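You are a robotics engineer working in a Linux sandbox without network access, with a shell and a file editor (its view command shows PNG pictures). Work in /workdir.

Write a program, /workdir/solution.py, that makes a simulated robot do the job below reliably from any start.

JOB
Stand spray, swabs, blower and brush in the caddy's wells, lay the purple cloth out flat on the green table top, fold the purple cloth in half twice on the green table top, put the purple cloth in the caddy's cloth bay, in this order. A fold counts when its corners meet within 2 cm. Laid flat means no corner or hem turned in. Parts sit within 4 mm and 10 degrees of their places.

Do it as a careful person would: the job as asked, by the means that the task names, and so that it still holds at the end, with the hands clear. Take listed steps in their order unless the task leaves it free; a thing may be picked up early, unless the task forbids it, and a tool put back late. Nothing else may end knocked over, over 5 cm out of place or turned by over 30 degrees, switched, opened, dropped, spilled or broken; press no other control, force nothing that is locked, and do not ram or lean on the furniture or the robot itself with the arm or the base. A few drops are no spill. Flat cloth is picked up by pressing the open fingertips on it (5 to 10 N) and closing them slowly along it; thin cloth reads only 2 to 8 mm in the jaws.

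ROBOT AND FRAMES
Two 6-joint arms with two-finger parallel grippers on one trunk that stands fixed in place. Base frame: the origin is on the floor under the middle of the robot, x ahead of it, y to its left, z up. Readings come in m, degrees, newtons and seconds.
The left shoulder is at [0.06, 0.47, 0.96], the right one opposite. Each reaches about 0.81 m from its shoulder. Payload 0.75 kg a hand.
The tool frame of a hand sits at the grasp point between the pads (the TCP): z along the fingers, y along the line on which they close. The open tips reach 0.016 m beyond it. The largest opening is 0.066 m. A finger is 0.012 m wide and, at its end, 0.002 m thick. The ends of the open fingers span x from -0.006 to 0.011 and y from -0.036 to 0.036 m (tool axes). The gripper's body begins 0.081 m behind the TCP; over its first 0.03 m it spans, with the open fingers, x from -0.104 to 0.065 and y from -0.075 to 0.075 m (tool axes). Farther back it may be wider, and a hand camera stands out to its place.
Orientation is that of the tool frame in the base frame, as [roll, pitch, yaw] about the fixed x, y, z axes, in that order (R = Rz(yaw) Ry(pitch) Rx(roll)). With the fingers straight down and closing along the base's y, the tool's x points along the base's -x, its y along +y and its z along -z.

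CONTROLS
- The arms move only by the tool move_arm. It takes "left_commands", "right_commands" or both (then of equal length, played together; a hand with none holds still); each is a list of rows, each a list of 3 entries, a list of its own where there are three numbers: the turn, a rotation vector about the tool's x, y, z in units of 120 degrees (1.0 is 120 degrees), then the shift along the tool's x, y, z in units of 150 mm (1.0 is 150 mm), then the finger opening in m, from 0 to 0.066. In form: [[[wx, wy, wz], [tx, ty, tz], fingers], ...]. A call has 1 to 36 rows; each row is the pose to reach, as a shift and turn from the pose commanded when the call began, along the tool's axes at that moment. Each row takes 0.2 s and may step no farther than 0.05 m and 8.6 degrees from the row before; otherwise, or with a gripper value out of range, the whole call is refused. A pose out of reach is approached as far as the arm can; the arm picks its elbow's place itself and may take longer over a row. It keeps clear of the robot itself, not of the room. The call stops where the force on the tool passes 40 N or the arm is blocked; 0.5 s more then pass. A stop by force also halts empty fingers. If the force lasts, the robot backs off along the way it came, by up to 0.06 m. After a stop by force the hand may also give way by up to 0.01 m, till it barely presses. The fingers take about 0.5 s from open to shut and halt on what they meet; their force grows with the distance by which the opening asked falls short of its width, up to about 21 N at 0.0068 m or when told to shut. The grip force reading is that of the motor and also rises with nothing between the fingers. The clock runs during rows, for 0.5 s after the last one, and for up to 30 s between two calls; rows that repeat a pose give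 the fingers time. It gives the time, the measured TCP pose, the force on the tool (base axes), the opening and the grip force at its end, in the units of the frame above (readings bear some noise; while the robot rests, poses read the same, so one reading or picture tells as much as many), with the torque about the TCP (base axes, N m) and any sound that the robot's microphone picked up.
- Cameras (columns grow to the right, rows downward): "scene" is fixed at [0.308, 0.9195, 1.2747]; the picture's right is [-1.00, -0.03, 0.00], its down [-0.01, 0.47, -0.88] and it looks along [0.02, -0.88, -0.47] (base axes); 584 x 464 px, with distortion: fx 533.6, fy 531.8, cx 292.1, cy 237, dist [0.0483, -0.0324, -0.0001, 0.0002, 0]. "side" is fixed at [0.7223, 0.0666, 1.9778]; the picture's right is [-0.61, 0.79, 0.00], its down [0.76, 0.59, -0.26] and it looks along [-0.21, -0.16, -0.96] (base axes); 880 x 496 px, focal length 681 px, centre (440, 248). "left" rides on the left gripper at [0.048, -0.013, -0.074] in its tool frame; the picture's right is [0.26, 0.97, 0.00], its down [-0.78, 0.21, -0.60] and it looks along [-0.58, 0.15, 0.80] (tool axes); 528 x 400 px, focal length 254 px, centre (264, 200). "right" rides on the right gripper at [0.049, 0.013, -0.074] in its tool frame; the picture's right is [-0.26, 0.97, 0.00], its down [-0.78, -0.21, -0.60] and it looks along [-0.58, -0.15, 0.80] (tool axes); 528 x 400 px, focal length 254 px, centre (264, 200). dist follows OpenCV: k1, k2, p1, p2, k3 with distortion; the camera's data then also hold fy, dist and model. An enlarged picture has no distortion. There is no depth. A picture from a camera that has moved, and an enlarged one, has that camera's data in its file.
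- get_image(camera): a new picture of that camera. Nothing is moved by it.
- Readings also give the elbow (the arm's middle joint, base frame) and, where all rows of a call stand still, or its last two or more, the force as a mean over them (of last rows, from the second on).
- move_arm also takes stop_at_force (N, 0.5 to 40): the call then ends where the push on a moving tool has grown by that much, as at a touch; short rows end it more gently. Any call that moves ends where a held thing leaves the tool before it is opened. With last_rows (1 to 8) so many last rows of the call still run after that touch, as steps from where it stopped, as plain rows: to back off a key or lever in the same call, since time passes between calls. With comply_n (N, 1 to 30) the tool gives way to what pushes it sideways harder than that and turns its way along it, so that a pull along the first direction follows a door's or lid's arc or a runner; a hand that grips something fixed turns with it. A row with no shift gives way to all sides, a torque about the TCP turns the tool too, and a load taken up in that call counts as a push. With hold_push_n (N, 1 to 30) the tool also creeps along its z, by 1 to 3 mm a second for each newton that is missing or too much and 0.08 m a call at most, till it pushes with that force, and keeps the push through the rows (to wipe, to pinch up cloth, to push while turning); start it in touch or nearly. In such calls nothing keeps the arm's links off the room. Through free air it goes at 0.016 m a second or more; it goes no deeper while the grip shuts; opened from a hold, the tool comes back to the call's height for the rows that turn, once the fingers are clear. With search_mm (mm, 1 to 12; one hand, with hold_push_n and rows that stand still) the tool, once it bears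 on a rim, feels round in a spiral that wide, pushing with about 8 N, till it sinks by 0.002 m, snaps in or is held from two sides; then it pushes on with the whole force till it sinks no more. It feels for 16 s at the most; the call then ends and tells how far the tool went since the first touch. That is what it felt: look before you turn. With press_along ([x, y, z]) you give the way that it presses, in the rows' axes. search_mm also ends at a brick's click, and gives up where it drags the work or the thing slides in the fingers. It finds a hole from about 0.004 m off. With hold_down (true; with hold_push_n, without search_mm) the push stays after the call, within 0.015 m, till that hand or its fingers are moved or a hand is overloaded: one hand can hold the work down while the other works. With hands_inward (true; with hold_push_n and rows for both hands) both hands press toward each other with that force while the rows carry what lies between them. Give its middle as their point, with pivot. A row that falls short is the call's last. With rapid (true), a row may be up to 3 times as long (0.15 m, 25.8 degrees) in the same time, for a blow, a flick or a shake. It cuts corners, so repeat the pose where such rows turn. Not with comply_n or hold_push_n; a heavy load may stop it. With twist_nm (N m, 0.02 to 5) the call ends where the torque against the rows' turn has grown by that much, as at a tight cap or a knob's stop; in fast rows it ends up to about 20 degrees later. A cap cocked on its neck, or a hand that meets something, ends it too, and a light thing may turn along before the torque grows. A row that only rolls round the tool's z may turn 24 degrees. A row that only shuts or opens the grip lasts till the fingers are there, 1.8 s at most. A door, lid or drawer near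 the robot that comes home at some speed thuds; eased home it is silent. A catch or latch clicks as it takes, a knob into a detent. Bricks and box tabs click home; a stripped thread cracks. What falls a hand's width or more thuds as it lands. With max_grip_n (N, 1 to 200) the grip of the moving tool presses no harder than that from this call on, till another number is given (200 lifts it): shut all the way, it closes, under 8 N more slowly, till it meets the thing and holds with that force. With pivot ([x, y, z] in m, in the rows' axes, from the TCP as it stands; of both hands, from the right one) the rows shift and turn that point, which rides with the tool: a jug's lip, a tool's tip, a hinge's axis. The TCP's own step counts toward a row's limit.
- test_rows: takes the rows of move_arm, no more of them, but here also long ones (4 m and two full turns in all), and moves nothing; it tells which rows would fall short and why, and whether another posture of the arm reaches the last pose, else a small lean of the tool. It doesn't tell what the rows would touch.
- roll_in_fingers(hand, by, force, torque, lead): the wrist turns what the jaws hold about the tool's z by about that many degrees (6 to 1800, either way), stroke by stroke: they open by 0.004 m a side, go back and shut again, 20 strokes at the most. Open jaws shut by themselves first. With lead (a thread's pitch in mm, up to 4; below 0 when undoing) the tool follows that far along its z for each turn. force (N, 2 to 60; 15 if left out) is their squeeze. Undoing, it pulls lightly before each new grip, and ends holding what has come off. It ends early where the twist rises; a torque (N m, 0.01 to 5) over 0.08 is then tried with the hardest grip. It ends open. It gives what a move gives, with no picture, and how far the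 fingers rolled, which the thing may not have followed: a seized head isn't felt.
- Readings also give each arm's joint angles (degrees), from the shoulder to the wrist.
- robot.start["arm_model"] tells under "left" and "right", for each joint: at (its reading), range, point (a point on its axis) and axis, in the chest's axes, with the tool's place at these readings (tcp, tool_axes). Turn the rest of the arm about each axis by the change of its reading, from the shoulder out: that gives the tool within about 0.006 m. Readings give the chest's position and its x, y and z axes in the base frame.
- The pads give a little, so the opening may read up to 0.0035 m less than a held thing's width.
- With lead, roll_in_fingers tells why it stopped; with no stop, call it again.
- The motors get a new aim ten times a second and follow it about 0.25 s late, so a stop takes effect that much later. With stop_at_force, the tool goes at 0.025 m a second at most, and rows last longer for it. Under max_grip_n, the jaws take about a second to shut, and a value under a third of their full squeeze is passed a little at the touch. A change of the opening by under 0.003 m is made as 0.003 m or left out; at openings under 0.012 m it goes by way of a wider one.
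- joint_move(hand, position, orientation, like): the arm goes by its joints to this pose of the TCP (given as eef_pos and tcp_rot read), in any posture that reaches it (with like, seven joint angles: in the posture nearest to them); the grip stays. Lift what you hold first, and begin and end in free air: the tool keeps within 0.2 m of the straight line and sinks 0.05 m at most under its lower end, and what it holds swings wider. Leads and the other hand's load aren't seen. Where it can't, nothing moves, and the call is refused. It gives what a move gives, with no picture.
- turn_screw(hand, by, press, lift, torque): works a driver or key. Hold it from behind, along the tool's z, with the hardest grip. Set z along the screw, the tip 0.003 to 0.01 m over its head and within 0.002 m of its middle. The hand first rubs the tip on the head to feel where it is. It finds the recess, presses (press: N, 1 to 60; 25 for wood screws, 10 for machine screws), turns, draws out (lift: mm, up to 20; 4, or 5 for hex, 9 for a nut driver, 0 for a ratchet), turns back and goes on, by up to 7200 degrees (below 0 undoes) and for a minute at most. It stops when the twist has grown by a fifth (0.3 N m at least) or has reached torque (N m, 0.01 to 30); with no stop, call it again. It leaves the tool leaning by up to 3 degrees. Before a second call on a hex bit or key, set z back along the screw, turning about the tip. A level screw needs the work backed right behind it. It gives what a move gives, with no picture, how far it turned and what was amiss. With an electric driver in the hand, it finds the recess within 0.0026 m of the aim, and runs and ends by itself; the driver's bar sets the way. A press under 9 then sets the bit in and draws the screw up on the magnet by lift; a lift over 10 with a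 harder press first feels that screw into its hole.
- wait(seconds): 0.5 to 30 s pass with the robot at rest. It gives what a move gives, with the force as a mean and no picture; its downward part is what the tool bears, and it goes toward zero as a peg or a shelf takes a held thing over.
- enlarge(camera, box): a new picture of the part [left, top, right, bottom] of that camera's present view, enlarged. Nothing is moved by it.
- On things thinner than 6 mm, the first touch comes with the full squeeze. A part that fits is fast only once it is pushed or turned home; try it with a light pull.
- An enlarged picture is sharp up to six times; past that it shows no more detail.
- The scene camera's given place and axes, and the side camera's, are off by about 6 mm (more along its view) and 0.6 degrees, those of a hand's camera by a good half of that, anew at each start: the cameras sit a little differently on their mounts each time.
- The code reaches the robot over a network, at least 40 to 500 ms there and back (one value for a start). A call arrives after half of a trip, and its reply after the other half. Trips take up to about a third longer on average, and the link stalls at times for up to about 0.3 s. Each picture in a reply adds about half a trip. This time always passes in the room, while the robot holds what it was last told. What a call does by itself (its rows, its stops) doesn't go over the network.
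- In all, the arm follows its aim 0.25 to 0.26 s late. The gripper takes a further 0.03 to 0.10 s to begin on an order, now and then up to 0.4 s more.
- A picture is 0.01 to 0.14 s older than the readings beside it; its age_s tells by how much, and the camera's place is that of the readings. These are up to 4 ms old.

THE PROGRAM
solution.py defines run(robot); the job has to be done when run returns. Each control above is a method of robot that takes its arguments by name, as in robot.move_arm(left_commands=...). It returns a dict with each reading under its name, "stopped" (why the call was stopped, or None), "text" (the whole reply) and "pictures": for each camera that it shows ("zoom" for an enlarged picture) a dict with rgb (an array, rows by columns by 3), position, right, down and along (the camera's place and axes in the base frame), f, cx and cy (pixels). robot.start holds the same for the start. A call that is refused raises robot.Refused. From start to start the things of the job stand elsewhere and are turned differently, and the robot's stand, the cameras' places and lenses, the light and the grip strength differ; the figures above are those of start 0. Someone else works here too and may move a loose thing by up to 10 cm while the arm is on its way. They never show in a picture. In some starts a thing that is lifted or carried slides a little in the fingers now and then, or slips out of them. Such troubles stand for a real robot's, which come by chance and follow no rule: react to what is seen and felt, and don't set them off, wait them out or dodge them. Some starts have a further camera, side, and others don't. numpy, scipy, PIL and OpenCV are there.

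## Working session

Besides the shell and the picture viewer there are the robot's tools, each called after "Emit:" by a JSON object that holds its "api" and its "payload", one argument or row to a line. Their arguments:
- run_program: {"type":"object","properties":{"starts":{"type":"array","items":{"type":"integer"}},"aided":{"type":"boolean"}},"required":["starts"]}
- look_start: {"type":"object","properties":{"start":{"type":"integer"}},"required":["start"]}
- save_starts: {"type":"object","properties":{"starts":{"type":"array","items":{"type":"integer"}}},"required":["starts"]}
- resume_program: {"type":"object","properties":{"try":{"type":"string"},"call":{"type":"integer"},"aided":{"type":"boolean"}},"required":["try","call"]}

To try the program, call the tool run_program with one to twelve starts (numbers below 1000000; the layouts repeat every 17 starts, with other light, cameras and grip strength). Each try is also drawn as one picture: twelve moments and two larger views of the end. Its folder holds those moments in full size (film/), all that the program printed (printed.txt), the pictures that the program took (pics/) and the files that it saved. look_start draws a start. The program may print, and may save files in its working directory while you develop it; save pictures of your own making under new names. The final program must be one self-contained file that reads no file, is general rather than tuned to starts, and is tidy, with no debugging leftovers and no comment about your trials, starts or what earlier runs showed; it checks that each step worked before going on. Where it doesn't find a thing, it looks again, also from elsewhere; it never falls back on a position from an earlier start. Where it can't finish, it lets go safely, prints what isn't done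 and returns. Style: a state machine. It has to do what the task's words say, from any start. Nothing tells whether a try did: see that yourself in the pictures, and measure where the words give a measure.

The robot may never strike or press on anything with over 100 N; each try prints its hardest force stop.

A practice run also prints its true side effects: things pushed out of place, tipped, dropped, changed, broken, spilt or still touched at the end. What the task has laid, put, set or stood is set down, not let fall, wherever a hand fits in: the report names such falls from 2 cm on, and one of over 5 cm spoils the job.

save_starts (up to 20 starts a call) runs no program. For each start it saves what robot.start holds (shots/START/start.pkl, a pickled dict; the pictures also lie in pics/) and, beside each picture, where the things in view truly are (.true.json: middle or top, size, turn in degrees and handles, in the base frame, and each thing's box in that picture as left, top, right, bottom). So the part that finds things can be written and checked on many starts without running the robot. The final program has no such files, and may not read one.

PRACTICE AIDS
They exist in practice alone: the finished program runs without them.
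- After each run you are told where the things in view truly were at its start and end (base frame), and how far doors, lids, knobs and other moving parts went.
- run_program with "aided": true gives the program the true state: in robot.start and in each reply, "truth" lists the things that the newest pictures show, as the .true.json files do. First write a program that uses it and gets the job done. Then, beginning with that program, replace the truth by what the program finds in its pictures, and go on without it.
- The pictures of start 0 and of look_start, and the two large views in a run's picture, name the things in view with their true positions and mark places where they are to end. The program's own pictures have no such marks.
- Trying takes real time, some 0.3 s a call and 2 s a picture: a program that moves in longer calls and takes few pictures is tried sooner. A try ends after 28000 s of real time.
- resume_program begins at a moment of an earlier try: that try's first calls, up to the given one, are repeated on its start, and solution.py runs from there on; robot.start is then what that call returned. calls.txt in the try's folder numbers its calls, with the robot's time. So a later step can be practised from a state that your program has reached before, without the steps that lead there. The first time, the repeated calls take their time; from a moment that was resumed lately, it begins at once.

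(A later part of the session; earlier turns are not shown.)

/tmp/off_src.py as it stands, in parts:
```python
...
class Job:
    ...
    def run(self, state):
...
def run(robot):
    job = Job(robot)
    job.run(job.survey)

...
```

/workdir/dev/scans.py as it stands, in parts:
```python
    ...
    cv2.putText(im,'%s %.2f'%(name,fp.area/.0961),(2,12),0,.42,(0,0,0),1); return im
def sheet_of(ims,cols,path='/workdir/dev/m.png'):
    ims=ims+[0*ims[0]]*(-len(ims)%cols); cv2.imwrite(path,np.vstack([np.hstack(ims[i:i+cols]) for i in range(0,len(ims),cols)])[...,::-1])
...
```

```bash
cd /workdir && for r in 053 054 055 056 057 058 059 060 061 062 063 064 065 066 067 068; do echo "== $r"; cat runs/${r}_start11/printed.txt 2>/dev/null | grep -v "hover\|miss " | cut -c1-170 | head -12; done
```

```text
== 053
  snap 0 p [[0.33, -0.185, 0.741], [0.565, -0.19, 0.741], [0.587, -0.186, 0.741], [0.322, -0.175, 0.741]] 0.45 0.785 {}
{} tilt 0.26 -> 0.06 tip [1.4 1.8 3.4] shift [1.9 0.2 0. ] width 0.0033 0.003 real 78
    #0 [ 304. -166.    2.] moved [ 34. -17.  -1.]
    #3 [ 306. -163.    1.] moved [ 23. -10.   0.]
    #1 [ 611. -150.    2.] moved [-34. -24.  -1.]
    #2 [ 624. -147.    1.] moved [-26. -22.   0.]
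  snap 1 p [[0.364, -0.198, 0.741], [0.524, -0.205, 0.741], [0.548, -0.206, 0.741], [0.349, -0.188, 0.741]] 0.41 0.811 {}
{'tilt': 0.7} tilt 0.13 -> 0.84 tip [1.  1.3 3.7] shift [-1.4  2.2 -0.4] width 0.0023 0.0023 real 47
    #3 [ 321. -173.    1.] moved [ 32. -11.   0.]
    #0 [ 334. -185.    1.] moved [34. -8.  0.]
    #1 [ 561. -187.    1.] moved [-30.  -8.   0.]
    #2 [ 584. -184.    1.] moved [-29. -12.   0.]
== 054
   !! move_arm stopped in row 1 (right hand): the held thing left the tool; the commanded pose is now the measured one []
Traceback (most recent call last):
  File "solution.py", line 2690, in run
    H.pressing('right',[((0,0),w) for w in np.linspace(gap,0,T.get('rows',4)+1)[1:]],push)
    ~~~~~~~~~~^^^^^^^^^^^^^^^^^^^^^^^^^^^^^^^^^^^^^^^^^^^^^^^^^^^^^^^^^^^^^^^^^^^^^^^^^^^^
  File "solution.py", line 1890, in pressing
    raise Trouble(f"the {hand} hand was stopped on the cloth ({stopped})")
<run_path>.Trouble: the right hand was stopped on the cloth (stopped in row 1 (right hand): the held thing left the tool; the commanded pose is now the measured one)
== 055
   !! move_arm stopped in row 1 (right hand): the held thing left the tool; the commanded pose is now the measured one []
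{'dx': -0.09, 'tilt': 2.5, 'push': 5} tilt 2.41 -> 2.41 tip [-0.2  0.3  2.3] shift [1.9 1.6 0.4] width 0.002 0.0019 real 56
    #0 [ 304. -166.    2.] moved [ 23. -15.   1.]
    #3 [ 306. -163.    1.] moved [ 19. -12.   0.]
    #1 [ 611. -150.    2.] moved [-9. -8.  0.]
    #2 [ 624. -147.    1.] moved [-12. -10.   0.]
   !! move_arm stopped in row 3 (right hand): the held thing left the tool; the commanded pose is now the measured one []
{'dx': 0.09, 'tilt': 1, 'push': 8} tilt 1.17 -> 1.17 tip [0.7 0.6 2.9] shift [3.  3.8 0.9] width 0.0023 0.0022 real 54
    #0 [ 306. -191.    1.] moved [-4. -0.  0.]
    #3 [ 308. -188.    1.] moved [-5.  1.  0.]
    #1 [ 592. -167.    2.] moved [ 1. -5. 11.]
    #2 [ 603. -165.    1.] moved [-10.  -4.   8.]
== 056
inspect call 2 real 0.0
   scan d000 area 0.51  open 0.5 [[304, -166, 2], [611, -150, 2], [624, -147, 1], [306, -163, 1]]
     sheet [151, 317, 156, 317] fill 1.01 lacks [2, -1, 0, 0] raised [1, 2, 2, 1] at [310, -165] pairs [4, 13, 305, 307, 318, 321]
fold call 11 real 0.4
   edge left [-0.2  0.3  4.7] yaw 3 lean 20
         [ -2.3 -11.4   8.2] 0.0018
   edge right [-2.6 -2.5  2.7] yaw 2 lean 3
         [-6.3  9.6 12.8] 0.0019
  snap 1 up [[0.432, -0.167, 0.787], [0.491, -0.16, 0.79], [0.54, -0.055, 0.741], [0.38, -0.046, 0.741]] 0.19 0.919 {}
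   widths [0.0018, 0.0019]
  snap 2 down [[0.278, -0.176, 0.741], [0.333, -0.177, 0.741], [0.25, -0.016, 0.705], [0.245, -0.064, 0.705]] 0.33 0.781 {}
inspect call 33 real 2.7
== 057
{'push': 4} tilt 0.45 -> -0.14 shift [ 1.4  1.  -0.2] width 0.0031 dx top/low near [46. 28.] far [-37. -35.] real 44 t 456.6
== 058
{'push': 14} tilt 0.85 -> -0.06 shift [3.3 1.7 0.2] width 0.0045 dx top/low near [55. 41.] far [-29. -24.] real 64 t 455.9
== 059
{'rows': 1} tilt 0.45 -> -0.05 shift [2.7 0.9 0. ] width 0.0027 dx top/low near [52. 24.] far [-41. -36.] real 36 t 450.1
== 060
{'lean': 20} tilt 0.60 -> 0.14 shift [1.5 1.1 0.3] width 0.0027 dx top/low near [57. 39.] far [-28. -24.] real 38 t 450.1
== 061
inspect call 2 real 0.0
   scan d000 area 0.51  open 0.5 [[304, -166, 2], [611, -150, 2], [624, -147, 1], [306, -163, 1]]
     sheet [151, 317, 156, 317] fill 1.01 lacks [2, -1, 0, 0] raised [1, 2, 2, 1] at [310, -165] pairs [4, 13, 305, 307, 318, 321]
fold call 11 real 0.3
   ridge (array([ 2.8, -4.2,  6.2]), 'yaw -88 lean 30 slope 0.001', array([-4.8,  4.7, 10.8])) (array([2.4, 1.9, 6.6]), 'yaw 92 lean 30 slope 0.004', array([-1.9, -1.8,  
         (array([ 2.9, -5.5,  5.8]), 0.0026, array([ 2.6, -2.3,  9.5])) (array([3.2, 1.8, 6.2]), 0.0067, array([-0.4, -1.2, 10. ]))
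  snap 1 ridge [[0.337, -0.165, 0.741], [0.592, -0.152, 0.742], [0.607, -0.149, 0.741], [0.325, -0.152, 0.741]] 0.43 0.769 {}
  snap 2 up [[0.448, -0.151, 0.77], [0.468, -0.139, 0.775], [0.463, -0.135, 0.756], [0.447, -0.132, 0.757]] 0.07 0.926 {}
   widths [0.0026, 0.0023]
  snap 3 down [[0.297, -0.161, 0.741], [0.307, -0.148, 0.741], [0.29, -0.144, 0.741], [0.285, -0.145, 0.743]] 0.23 0.784 {}
inspect call 33 real 3.1
   scan d004 area 0.27  open 0.27 [[295, -160, 1], [306, -146, 1], [289, -142, 1], [283, -144, 3]]
== 062
[array([ 2.8, -2.2,  5.9]), array([-0.5,  1.9,  4.2])]
down near top/low [4, -1, 0] [3, -2, 0] far [-1, 0, 0] [0, -1, 0] w [0.0629, 0.063] top 0.753
w 0.060 near top/low [6, -2, 0] [6, -2, 0] far [-2, 0, 0] [-2, -1, 0] w [0.0582, 0.0582] top 0.753
w 0.056 near top/low [9, -2, 0] [9, -3, 0] far [-5, -1, 0] [-5, -3, 0] w [0.0546, 0.0559] top 0.755
w 0.048 near top/low [12, -2, 0] [13, -3, 0] far [-7, 0, 0] [-8, -2, 0] w [0.0467, 0.0465] top 0.761
w 0.036 near top/low [19, -3, 0] [19, -4, 0] far [-13, 0, 0] [-14, -2, 0] w [0.0345, 0.0343] top 0.766
w 0.024 near top/low [25, -4, 0] [25, -4, 0] far [-19, 0, 0] [-19, -3, 0] w [0.0223, 0.0224] top 0.768
w 0.012 near top/low [30, -4, 0] [30, -4, 0] far [-23, 2, 0] [-22, -1, 0] w [0.0113, 0.0111] top 0.769
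w 0.000 near top/low [37, -6, 0] [37, -7, 0] far [-30, 1, 0] [-23, 1, 0] w [0.0029, 0.0032] top 0.769
up4 near top/low [31, -8, 0] [30, -8, 0] far [-42, 3, 0] [-36, 3, 0] w [0.0027, 0.0027] top 0.789
hang [[419, -171, 788], [458, -153, 781], [451, -140, 761], [432, -163, 774]] lag 14.0 20.0 [0.0027, 0.0027]
== 063
inspect call 2 real 0.0
   scan d000 area 0.51  open 0.5 [[304, -166, 2], [611, -150, 2], [624, -147, 1], [306, -163, 1]]
     sheet [152, 316, 155, 317] fill 1.01 lacks [2, -1, 0, 1] raised [1, 2, 2, 2] at [311, -164] pairs [4, 13, 305, 307, 318, 321]
fold call 10 real 0.3
   ridge (array([ 2.1, -3.2,  6.2]), 'yaw -88 lean 30 slope 0.002', array([-3.1,  3.8, 11.2])) (array([3.5, 2.2, 6.6]), 'yaw 92 lean 30 slope 0.001', array([-6.6, -3.8, 1
  snap 1 ridge [[0.339, -0.172, 0.742], [0.59, -0.153, 0.742], [0.604, -0.153, 0.741], [0.342, -0.169, 0.741]] 0.42 0.768 {}
         (array([-7.2,  3.4, 10.4]), 0.0136, array([ 4.2, -4. , -5.8])) (array([-2.3, -2.1,  9.4]), 0.0135, array([ 4.6,  2.5, -4.2]))
         (array([-6.6,  2.7, 11.7]), 0.0026, array([11.5, -9.5,  0.2])) (array([-2.5, -2.2,  9.9]), 0.0026, array([5.4, 4.2, 0. ]))
  snap 2 ridge [[0.334, -0.17, 0.742], [0.588, -0.146, 0.742], [0.604, -0.143, 0.741], [0.336, -0.168, 0.741]] 0.43 0.771 {}
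  snap 3 up [[0.448, -0.169, 0.771], [0.47, -0.157, 0.777], [0.465, -0.15, 0.756], [0.451, -0.165, 0.771]] 0.05 0.926 {}
   widths [0.0026, 0.0026]
  snap 4 down [[0.301, -0.17, 0.742], [0.313, -0.16, 0.741], [0.293, -0.155, 0.741], [0.302, -0.168, 0.741]] 0.21 0.788 {}
== 064
inspect call 2 real 0.0
   scan d000 area 0.51  open 0.5 [[304, -166, 2], [611, -150, 2], [624, -147, 1], [306, -163, 1]]
     sheet [151, 317, 156, 317] fill 1.01 lacks [2, -1, 0, 0] raised [1, 2, 2, 1] at [310, -165] pairs [4, 13, 305, 307, 318, 321]
fold call 11 real 0.4
   ridge (array([ 1.7, -2.7,  6.2]), 'yaw -88 lean 30 slope 0.001', array([-4.4,  4.2, 11.1])) (array([3. , 1.6, 6.5]), 'yaw 92 lean 30 slope 0.001', array([-7.9, -4.2, 1
  snap 1 ridge [[0.335, -0.165, 0.742], [0.593, -0.148, 0.742], [0.607, -0.148, 0.741], [0.337, -0.163, 0.741]] 0.43 0.766 {}
         (array([ 0.2, -1.9, 12.4]), 0.0139, array([-9.3,  8.8,  2.3])) (array([ 4.7,  1.1, 14.1]), 0.0121, array([-0.4, -0.5, -1.8]))
         (array([ 1.4, -2.2, 12.3]), 0.0025, array([ 1.1, -0.5,  1.4])) (array([ 6.2,  2.2, 16.4]), 0.0026, array([ 4.1,  1.7, -1.7]))
  snap 2 ridge [[0.347, -0.175, 0.742], [0.588, -0.151, 0.742], [0.603, -0.15, 0.741], [0.35, -0.173, 0.741]] 0.42 0.775 {}
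  snap 3 up [[0.452, -0.16, 0.77], [0.471, -0.142, 0.775], [0.463, -0.134, 0.758], [0.456, -0.157, 0.77]] 0.06 0.927 {}
   widths [0.0025, 0.0026]
  snap 4 down [[0.301, -0.165, 0.742], [0.31, -0.149, 0.741], [0.294, -0.139, 0.741], [0.305, -0.164, 0.741]] 0.23 0.791 {}
== 065
left 49 [ 5.7  1.8 54.3] rot [ 0.5 -1.  -0. ] F [ 0.8 -1.8  2.8] q [ 43.3  52.9  58.3  29.3  49.7 -59.8]
left 20 [ 0.6  1.3 19.7] rot [-0.2  0.2  0.2] F [0.1 0.5 2.4] q [ 43.4  56.   59.7  32.6  46.1 -62.8]
left 12 [-2.3  2.4  7.2] rot [0.6 0.5 0.2] F [-7.6  8.3  2.8] q [ 43.6  57.2  59.5  32.2  45.8 -62.6]
left 8 [-1.  -0.3  7.7] rot [ 0.2  0.  -0.4] F [-8.1  8.6  3.9] q [ 43.6  57.6  58.8  32.6  45.8 -63.4]
left down [-0.4 -0.9  6.5] rot [-0.  -0.1 -0.2] F [-8.1  7.5  5.3] q [ 43.6  57.8  58.7  32.8  45.5 -63.6]
left down [ 0.1 -2.1  6.5] rot [-0.2 -0.1 -0.1] F [-8.8  8.1  7. ] q [ 43.6  57.9  58.6  33.1  45.3 -63.7]
left down [ 1.2 -3.5  6.3] rot [-0.6 -0.1 -0. ] F [-7.4  7.   7.5] q [ 43.6  58.2  58.2  33.3  45.2 -63.7]
left down [ 1.8 -5.   6.4] rot [-0.9 -0.1  0. ] F [-7.7  7.8 10.3] q [ 43.6  58.4  57.9  33.6  45.  -63.8]
left down [ 2.8 -6.4  6. ] rot [-1.2 -0.2  0.3] F [-6.7  6.9 12.6] q [ 43.6  58.6  57.6  33.9  44.9 -63.8]
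left down [ 3.7 -7.4  6.2] rot [-1.5 -0.1  0.3] F [-7.1  8.3 14. ] q [ 43.6  58.7  57.4  34.1  44.8 -63.9]
[[0.0, 0.0, 0.0], [1.0, -3.0, 0.0], [1.0, -4.0, 0.0], [0.0, 0.0, 0.0]]
left push [ 3.7 -7.3  6.3] rot [-1.5 -0.1  0.4] F [-0.9  0.4  8. ] q [ 43.6  58.7  57.4  34.1  44.8 -63.8]
== 066
inspect call 2 real 0.0
   scan d000 area 0.51  open 0.5 [[304, -166, 2], [611, -150, 2], [624, -147, 1], [306, -163, 1]]
     sheet [152, 316, 155, 317] fill 1.01 lacks [3, -1, 0, 1] raised [1, 2, 2, 2] at [311, -164] pairs [4, 13, 305, 307, 318, 321]
fold call 10 real 0.3
   ridge (array([ 2.6, -1. ,  6. ]), 'yaw -88 lean 30 slope 0.002', array([ 3.1, -1.2,  8.5])) (array([3.3, 1.8, 6.5]), 'yaw 92 lean 30 slope -0.003', array([-5.4, -2.8, 
  snap 1 ridge [[0.328, -0.164, 0.742], [0.588, -0.15, 0.742], [0.601, -0.149, 0.741], [0.33, -0.161, 0.741]] 0.42 0.767 {}
         (array([-0.4, -0.8,  9. ]), 0.0124, array([-8.2,  8.7,  2.3])) (array([2.7, 1.4, 9. ]), 0.011, array([-6.7, -3.6,  0.9]))
   !! move_arm stopped in row 1 (right hand): the held thing left the tool; the commanded pose is now the measured one []
         (array([-1. , -0.5,  8.8]), 0.0064, array([-0.9,  0.5,  0.2])) (array([3.1, 1.8, 9.5]), 0.0054, array([-1.1, -0.5,  1. ]))
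  snap 2 ridge [[0.324, -0.156, 0.742], [0.583, -0.156, 0.742], [0.601, -0.153, 0.741], [0.326, -0.153, 0.741]] 0.42 0.77 {}
  snap 3 up [[0.445, -0.15, 0.758], [0.47, -0.17, 0.793], [0.465, -0.163, 0.766], [0.45, -0.144, 0.758]] 0.06 0.928 {}
   widths [0.0025, 0.0025]
== 067
inspect call 2 real 0.0
   scan d000 area 0.51  open 0.5 [[304, -166, 2], [611, -150, 2], [624, -147, 1], [306, -163, 1]]
     sheet [152, 316, 155, 317] fill 1.01 lacks [2, -1, 0, 1] raised [1, 2, 2, 2] at [311, -164] pairs [4, 13, 305, 307, 318, 321]
fold call 10 real 0.3
   ridge (array([ 2.3, -0.2,  6.6]), 'yaw -88 lean 30 slope 0.045', array([-1.6,  6.4, 11.9])) (array([-0.9, -0.6,  3.2]), 'yaw -88 lean 10 slope 0.046', array([-1.4, -1.
   !! move_arm stopped in row 3 (left hand): the held thing left the tool; the commanded pose is now the measured one []
  snap 1 ridge [[0.311, -0.16, 0.753], [0.598, -0.156, 0.742], [0.611, -0.155, 0.741], [0.312, -0.16, 0.742]] 0.48 0.754 {}
         (array([-0.1, -2.1, 10.4]), 0.015, array([-1.2,  1.7, -3.9])) (array([0.1, 2.3, 7.5]), 0.0159, array([0.7, 0.1, 0. ]))
         (array([-0.2, -4. , 11.9]), 0.0029, array([-0.1, -1.2, -0.2])) (array([0.8, 2.6, 8. ]), 0.0021, array([ 1.1,  1.2, -0.5]))
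  snap 2 ridge [[0.323, -0.156, 0.759], [0.596, -0.155, 0.742], [0.609, -0.153, 0.741], [0.316, -0.154, 0.744]] 0.46 0.762 {}
  snap 5 up [[0.328, -0.158, 0.881], [0.495, -0.172, 0.742], [0.512, -0.17, 0.741], [0.308, -0.052, 0.772]] 0.33 0.884 {}
   corner [ 0.5139 -0.169 ] [ 0.2031 -0.0052] [0.0029, 0.0021]
== 068
inspect call 2 real 0.0
   scan d000 area 0.51  open 0.5 [[304, -166, 2], [611, -150, 2], [624, -147, 1], [306, -163, 1]]
     sheet [152, 316, 155, 317] fill 1.01 lacks [2, -1, 0, 0] raised [1, 2, 2, 2] at [311, -164] pairs [4, 13, 305, 307, 318, 321]
fold call 10 real 0.3
   ridge (array([2.5, 0.2, 6.8]), 'yaw -89 lean 30 slope 0.050', array([-2.9,  7.2, 13. ])) (array([-1.6,  0.4,  3.3]), 'yaw -88 lean 10 slope 0.048', array([-2.3, -2.9, 
  snap 1 ridge [[0.317, -0.162, 0.751], [0.597, -0.162, 0.742], [0.61, -0.159, 0.741], [0.318, -0.158, 0.744]] 0.48 0.758 {}
         (array([-0.1, -1.7,  9.6]), 0.0151, array([-3. ,  3.7, -0.5])) (array([-2.4, -0.2,  6.5]), 0.015, array([-2.7, -3. , -0.6]))
         (array([ 0.3, -3.3, 11.8]), 0.0027, array([-3.6,  3.5, -0.8])) (array([-1.4,  0.5,  6.8]), 0.0025, array([-1.2, -0.8, -0.1]))
  snap 2 ridge [[0.323, -0.157, 0.759], [0.589, -0.168, 0.742], [0.599, -0.168, 0.741], [0.323, -0.155, 0.747]] 0.45 0.764 {}
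  snap 5 up [[0.329, -0.159, 0.878], [0.499, -0.18, 0.742], [0.509, -0.18, 0.741], [0.329, -0.157, 0.866]] 0.31 0.884 {}
   corner [ 0.5114 -0.1779] [ 0.2005 -0.014 ] [0.0027, 0.0025]
  snap 6 down [[0.47, -0.174, 0.766], [0.506, -0.18, 0.742], [0.515, -0.18, 0.741], [0.47, -0.172, 0.754]] 0.25 0.771 {}
```

```bash
cd /workdir && cat > dev/rows.py <<'E'
import sys,glob,cv2,numpy as np,os
# rows.py size maxcols pattern run...
sz=int(sys.argv[1]); mc=int(sys.argv[2]); pat=sys.argv[3]; rows=[]
for r in sys.argv[4:]:
    r,_,sel=r.partition(':')
    fs=sorted(f for p in pat.split(',') for f in glob.glob('/workdir/runs/%s/d*_%s.png'%(r,p)))
    if sel: fs=[f for f in fs if int(os.path.basename(f)[1:4]) in eval('['+sel+']')] if ',' in sel else [f for f in fs if int(sel.split('-')[0])<=int(os.path.basename(f)[1:4])<=int(sel.split('-')[1])]
    for k in range(0,len(fs),mc):
        ims=[]
        for f in fs[k:k+mc]:
            im=cv2.resize(cv2.imread(f),(sz,sz),interpolation=cv2.INTER_AREA); cv2.putText(im,r.split('start')[1]+':'+os.path.basename(f)[2:-4],(3,14),0,.5,(0,255,255),1); ims.append(im)
        rows.append(np.hstack(ims+[np.zeros((sz,sz,3),'u1')]*(mc-len(ims))))
cv2.imwrite('/workdir/dev/m.png',np.vstack(rows))
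E
python3 dev/rows.py 250 8 scan 077_start17:0-15 077_start23 077_start25 077_start30
```

```text
(no output)
```

View /workdir/dev/m.png

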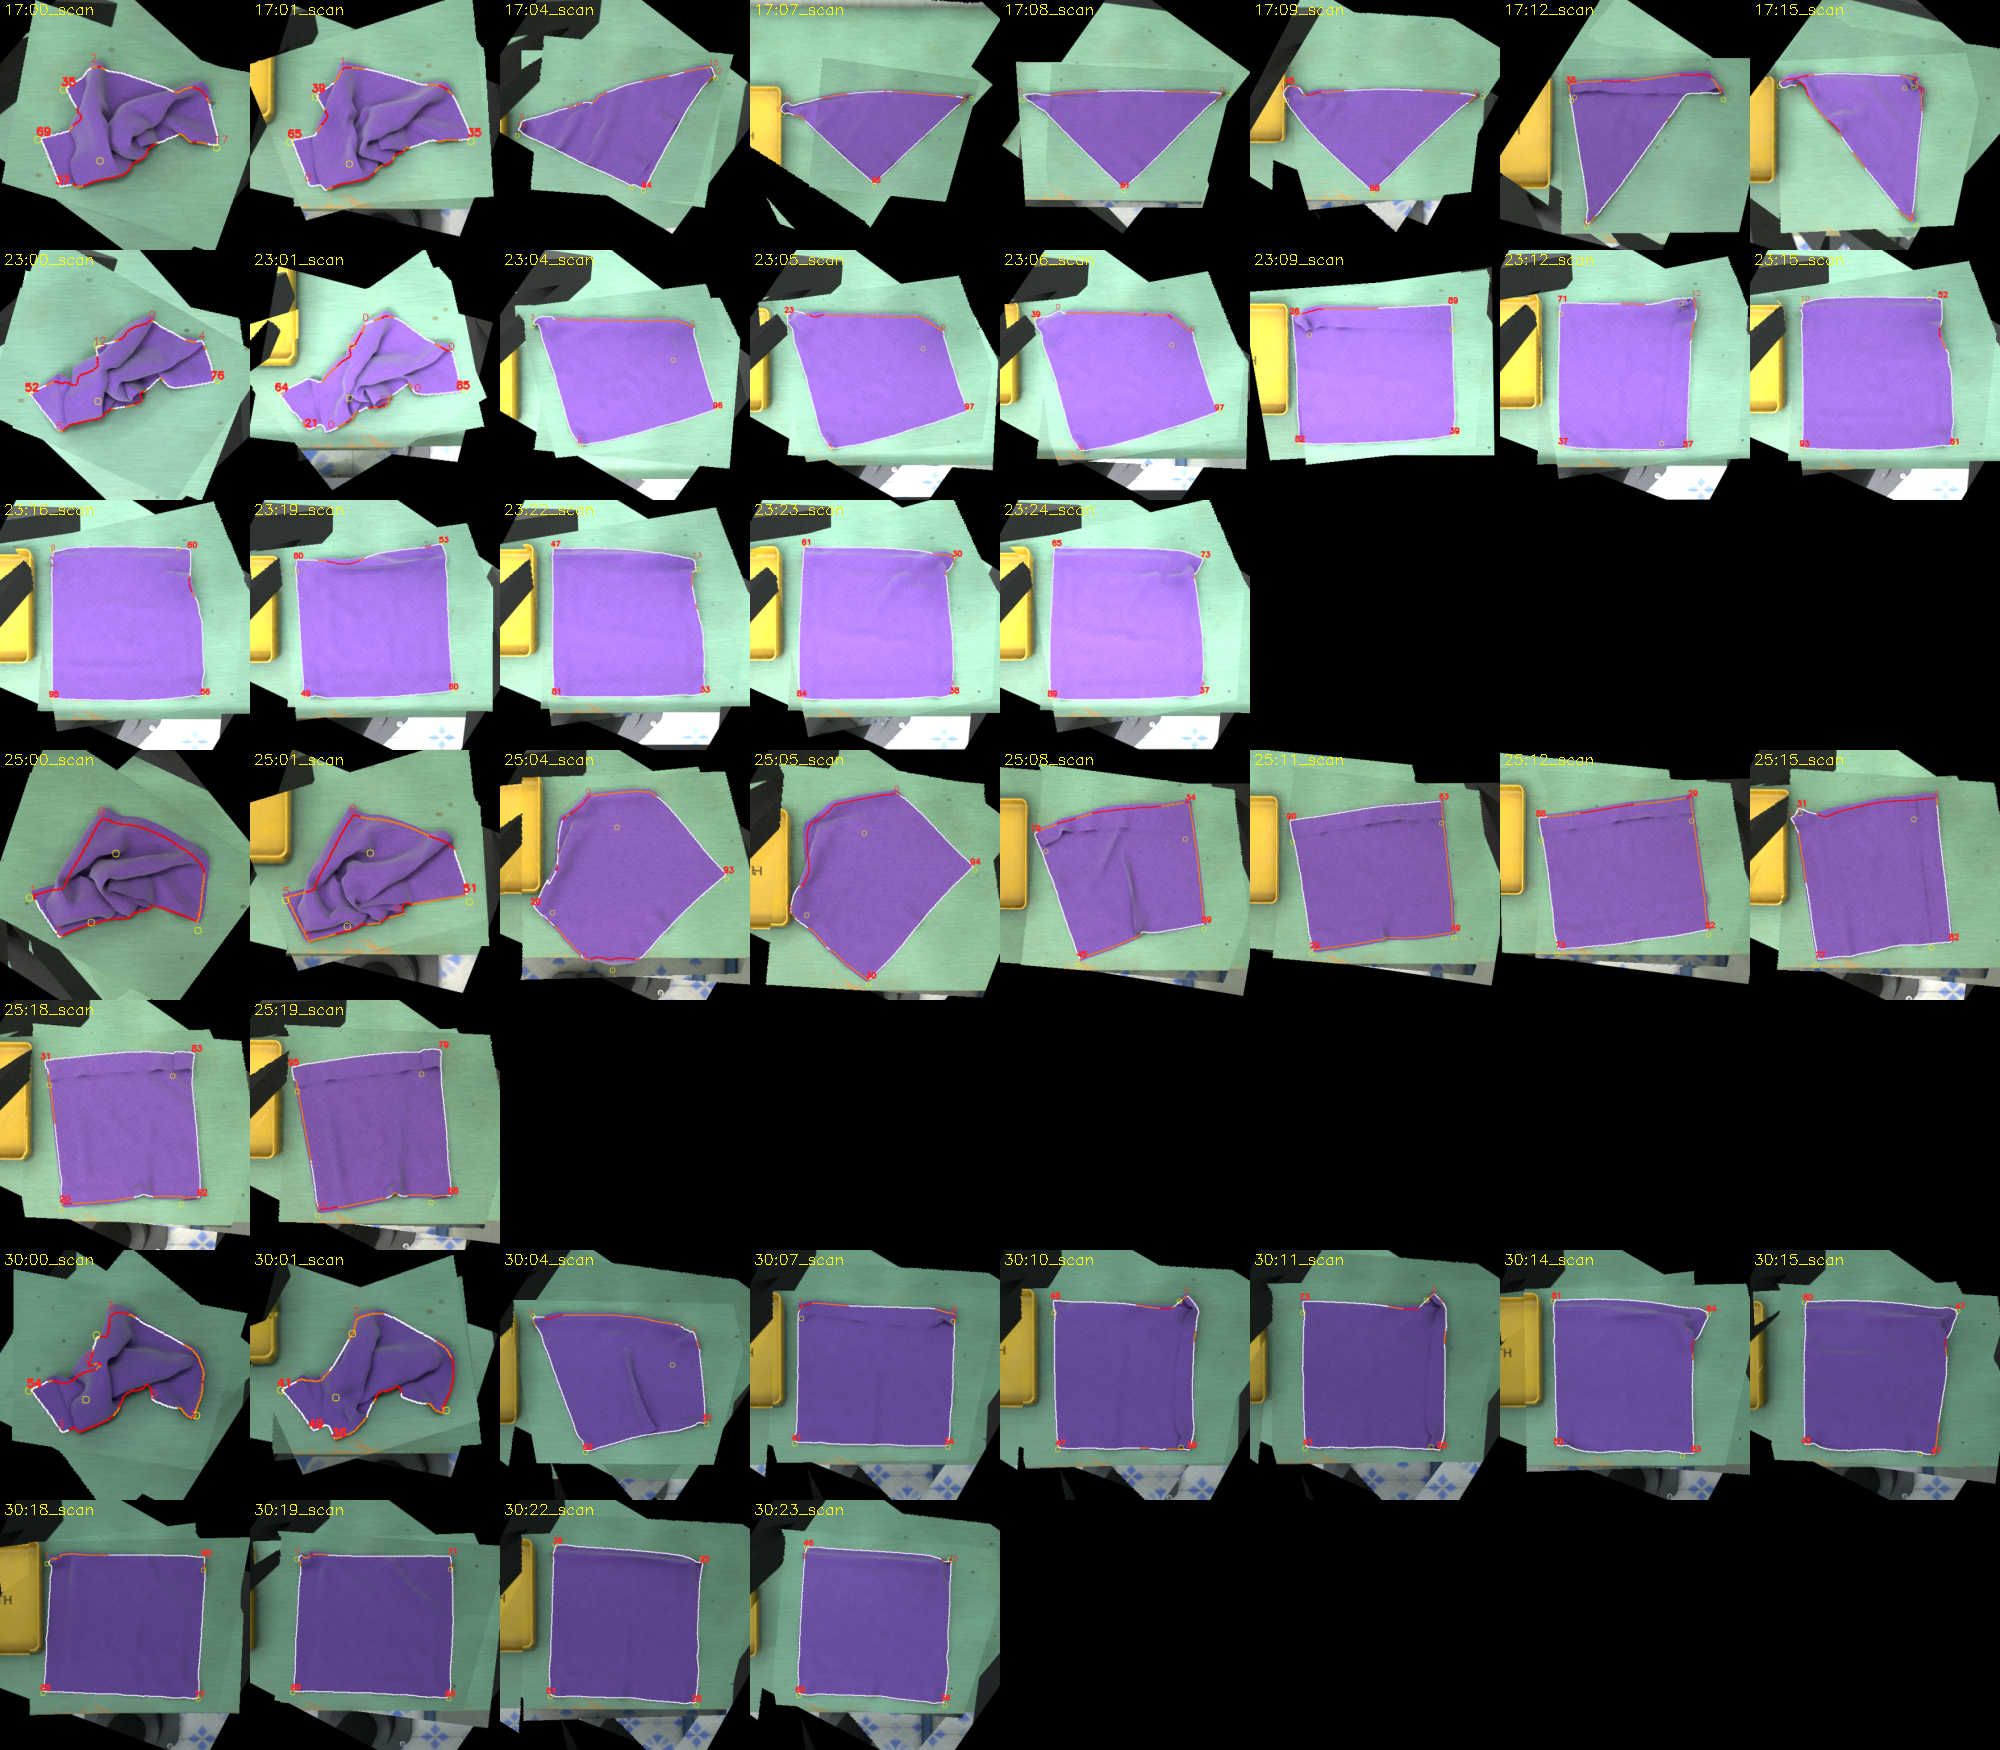

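```bash
cd /workdir && python3 dev/rows.py 250 8 scan 077_start18:0-8 077_start19:0-9 077_start21:0-10 077_start22:0-14 077_start27 077_start31:0-22
```

```text
(no output)
```

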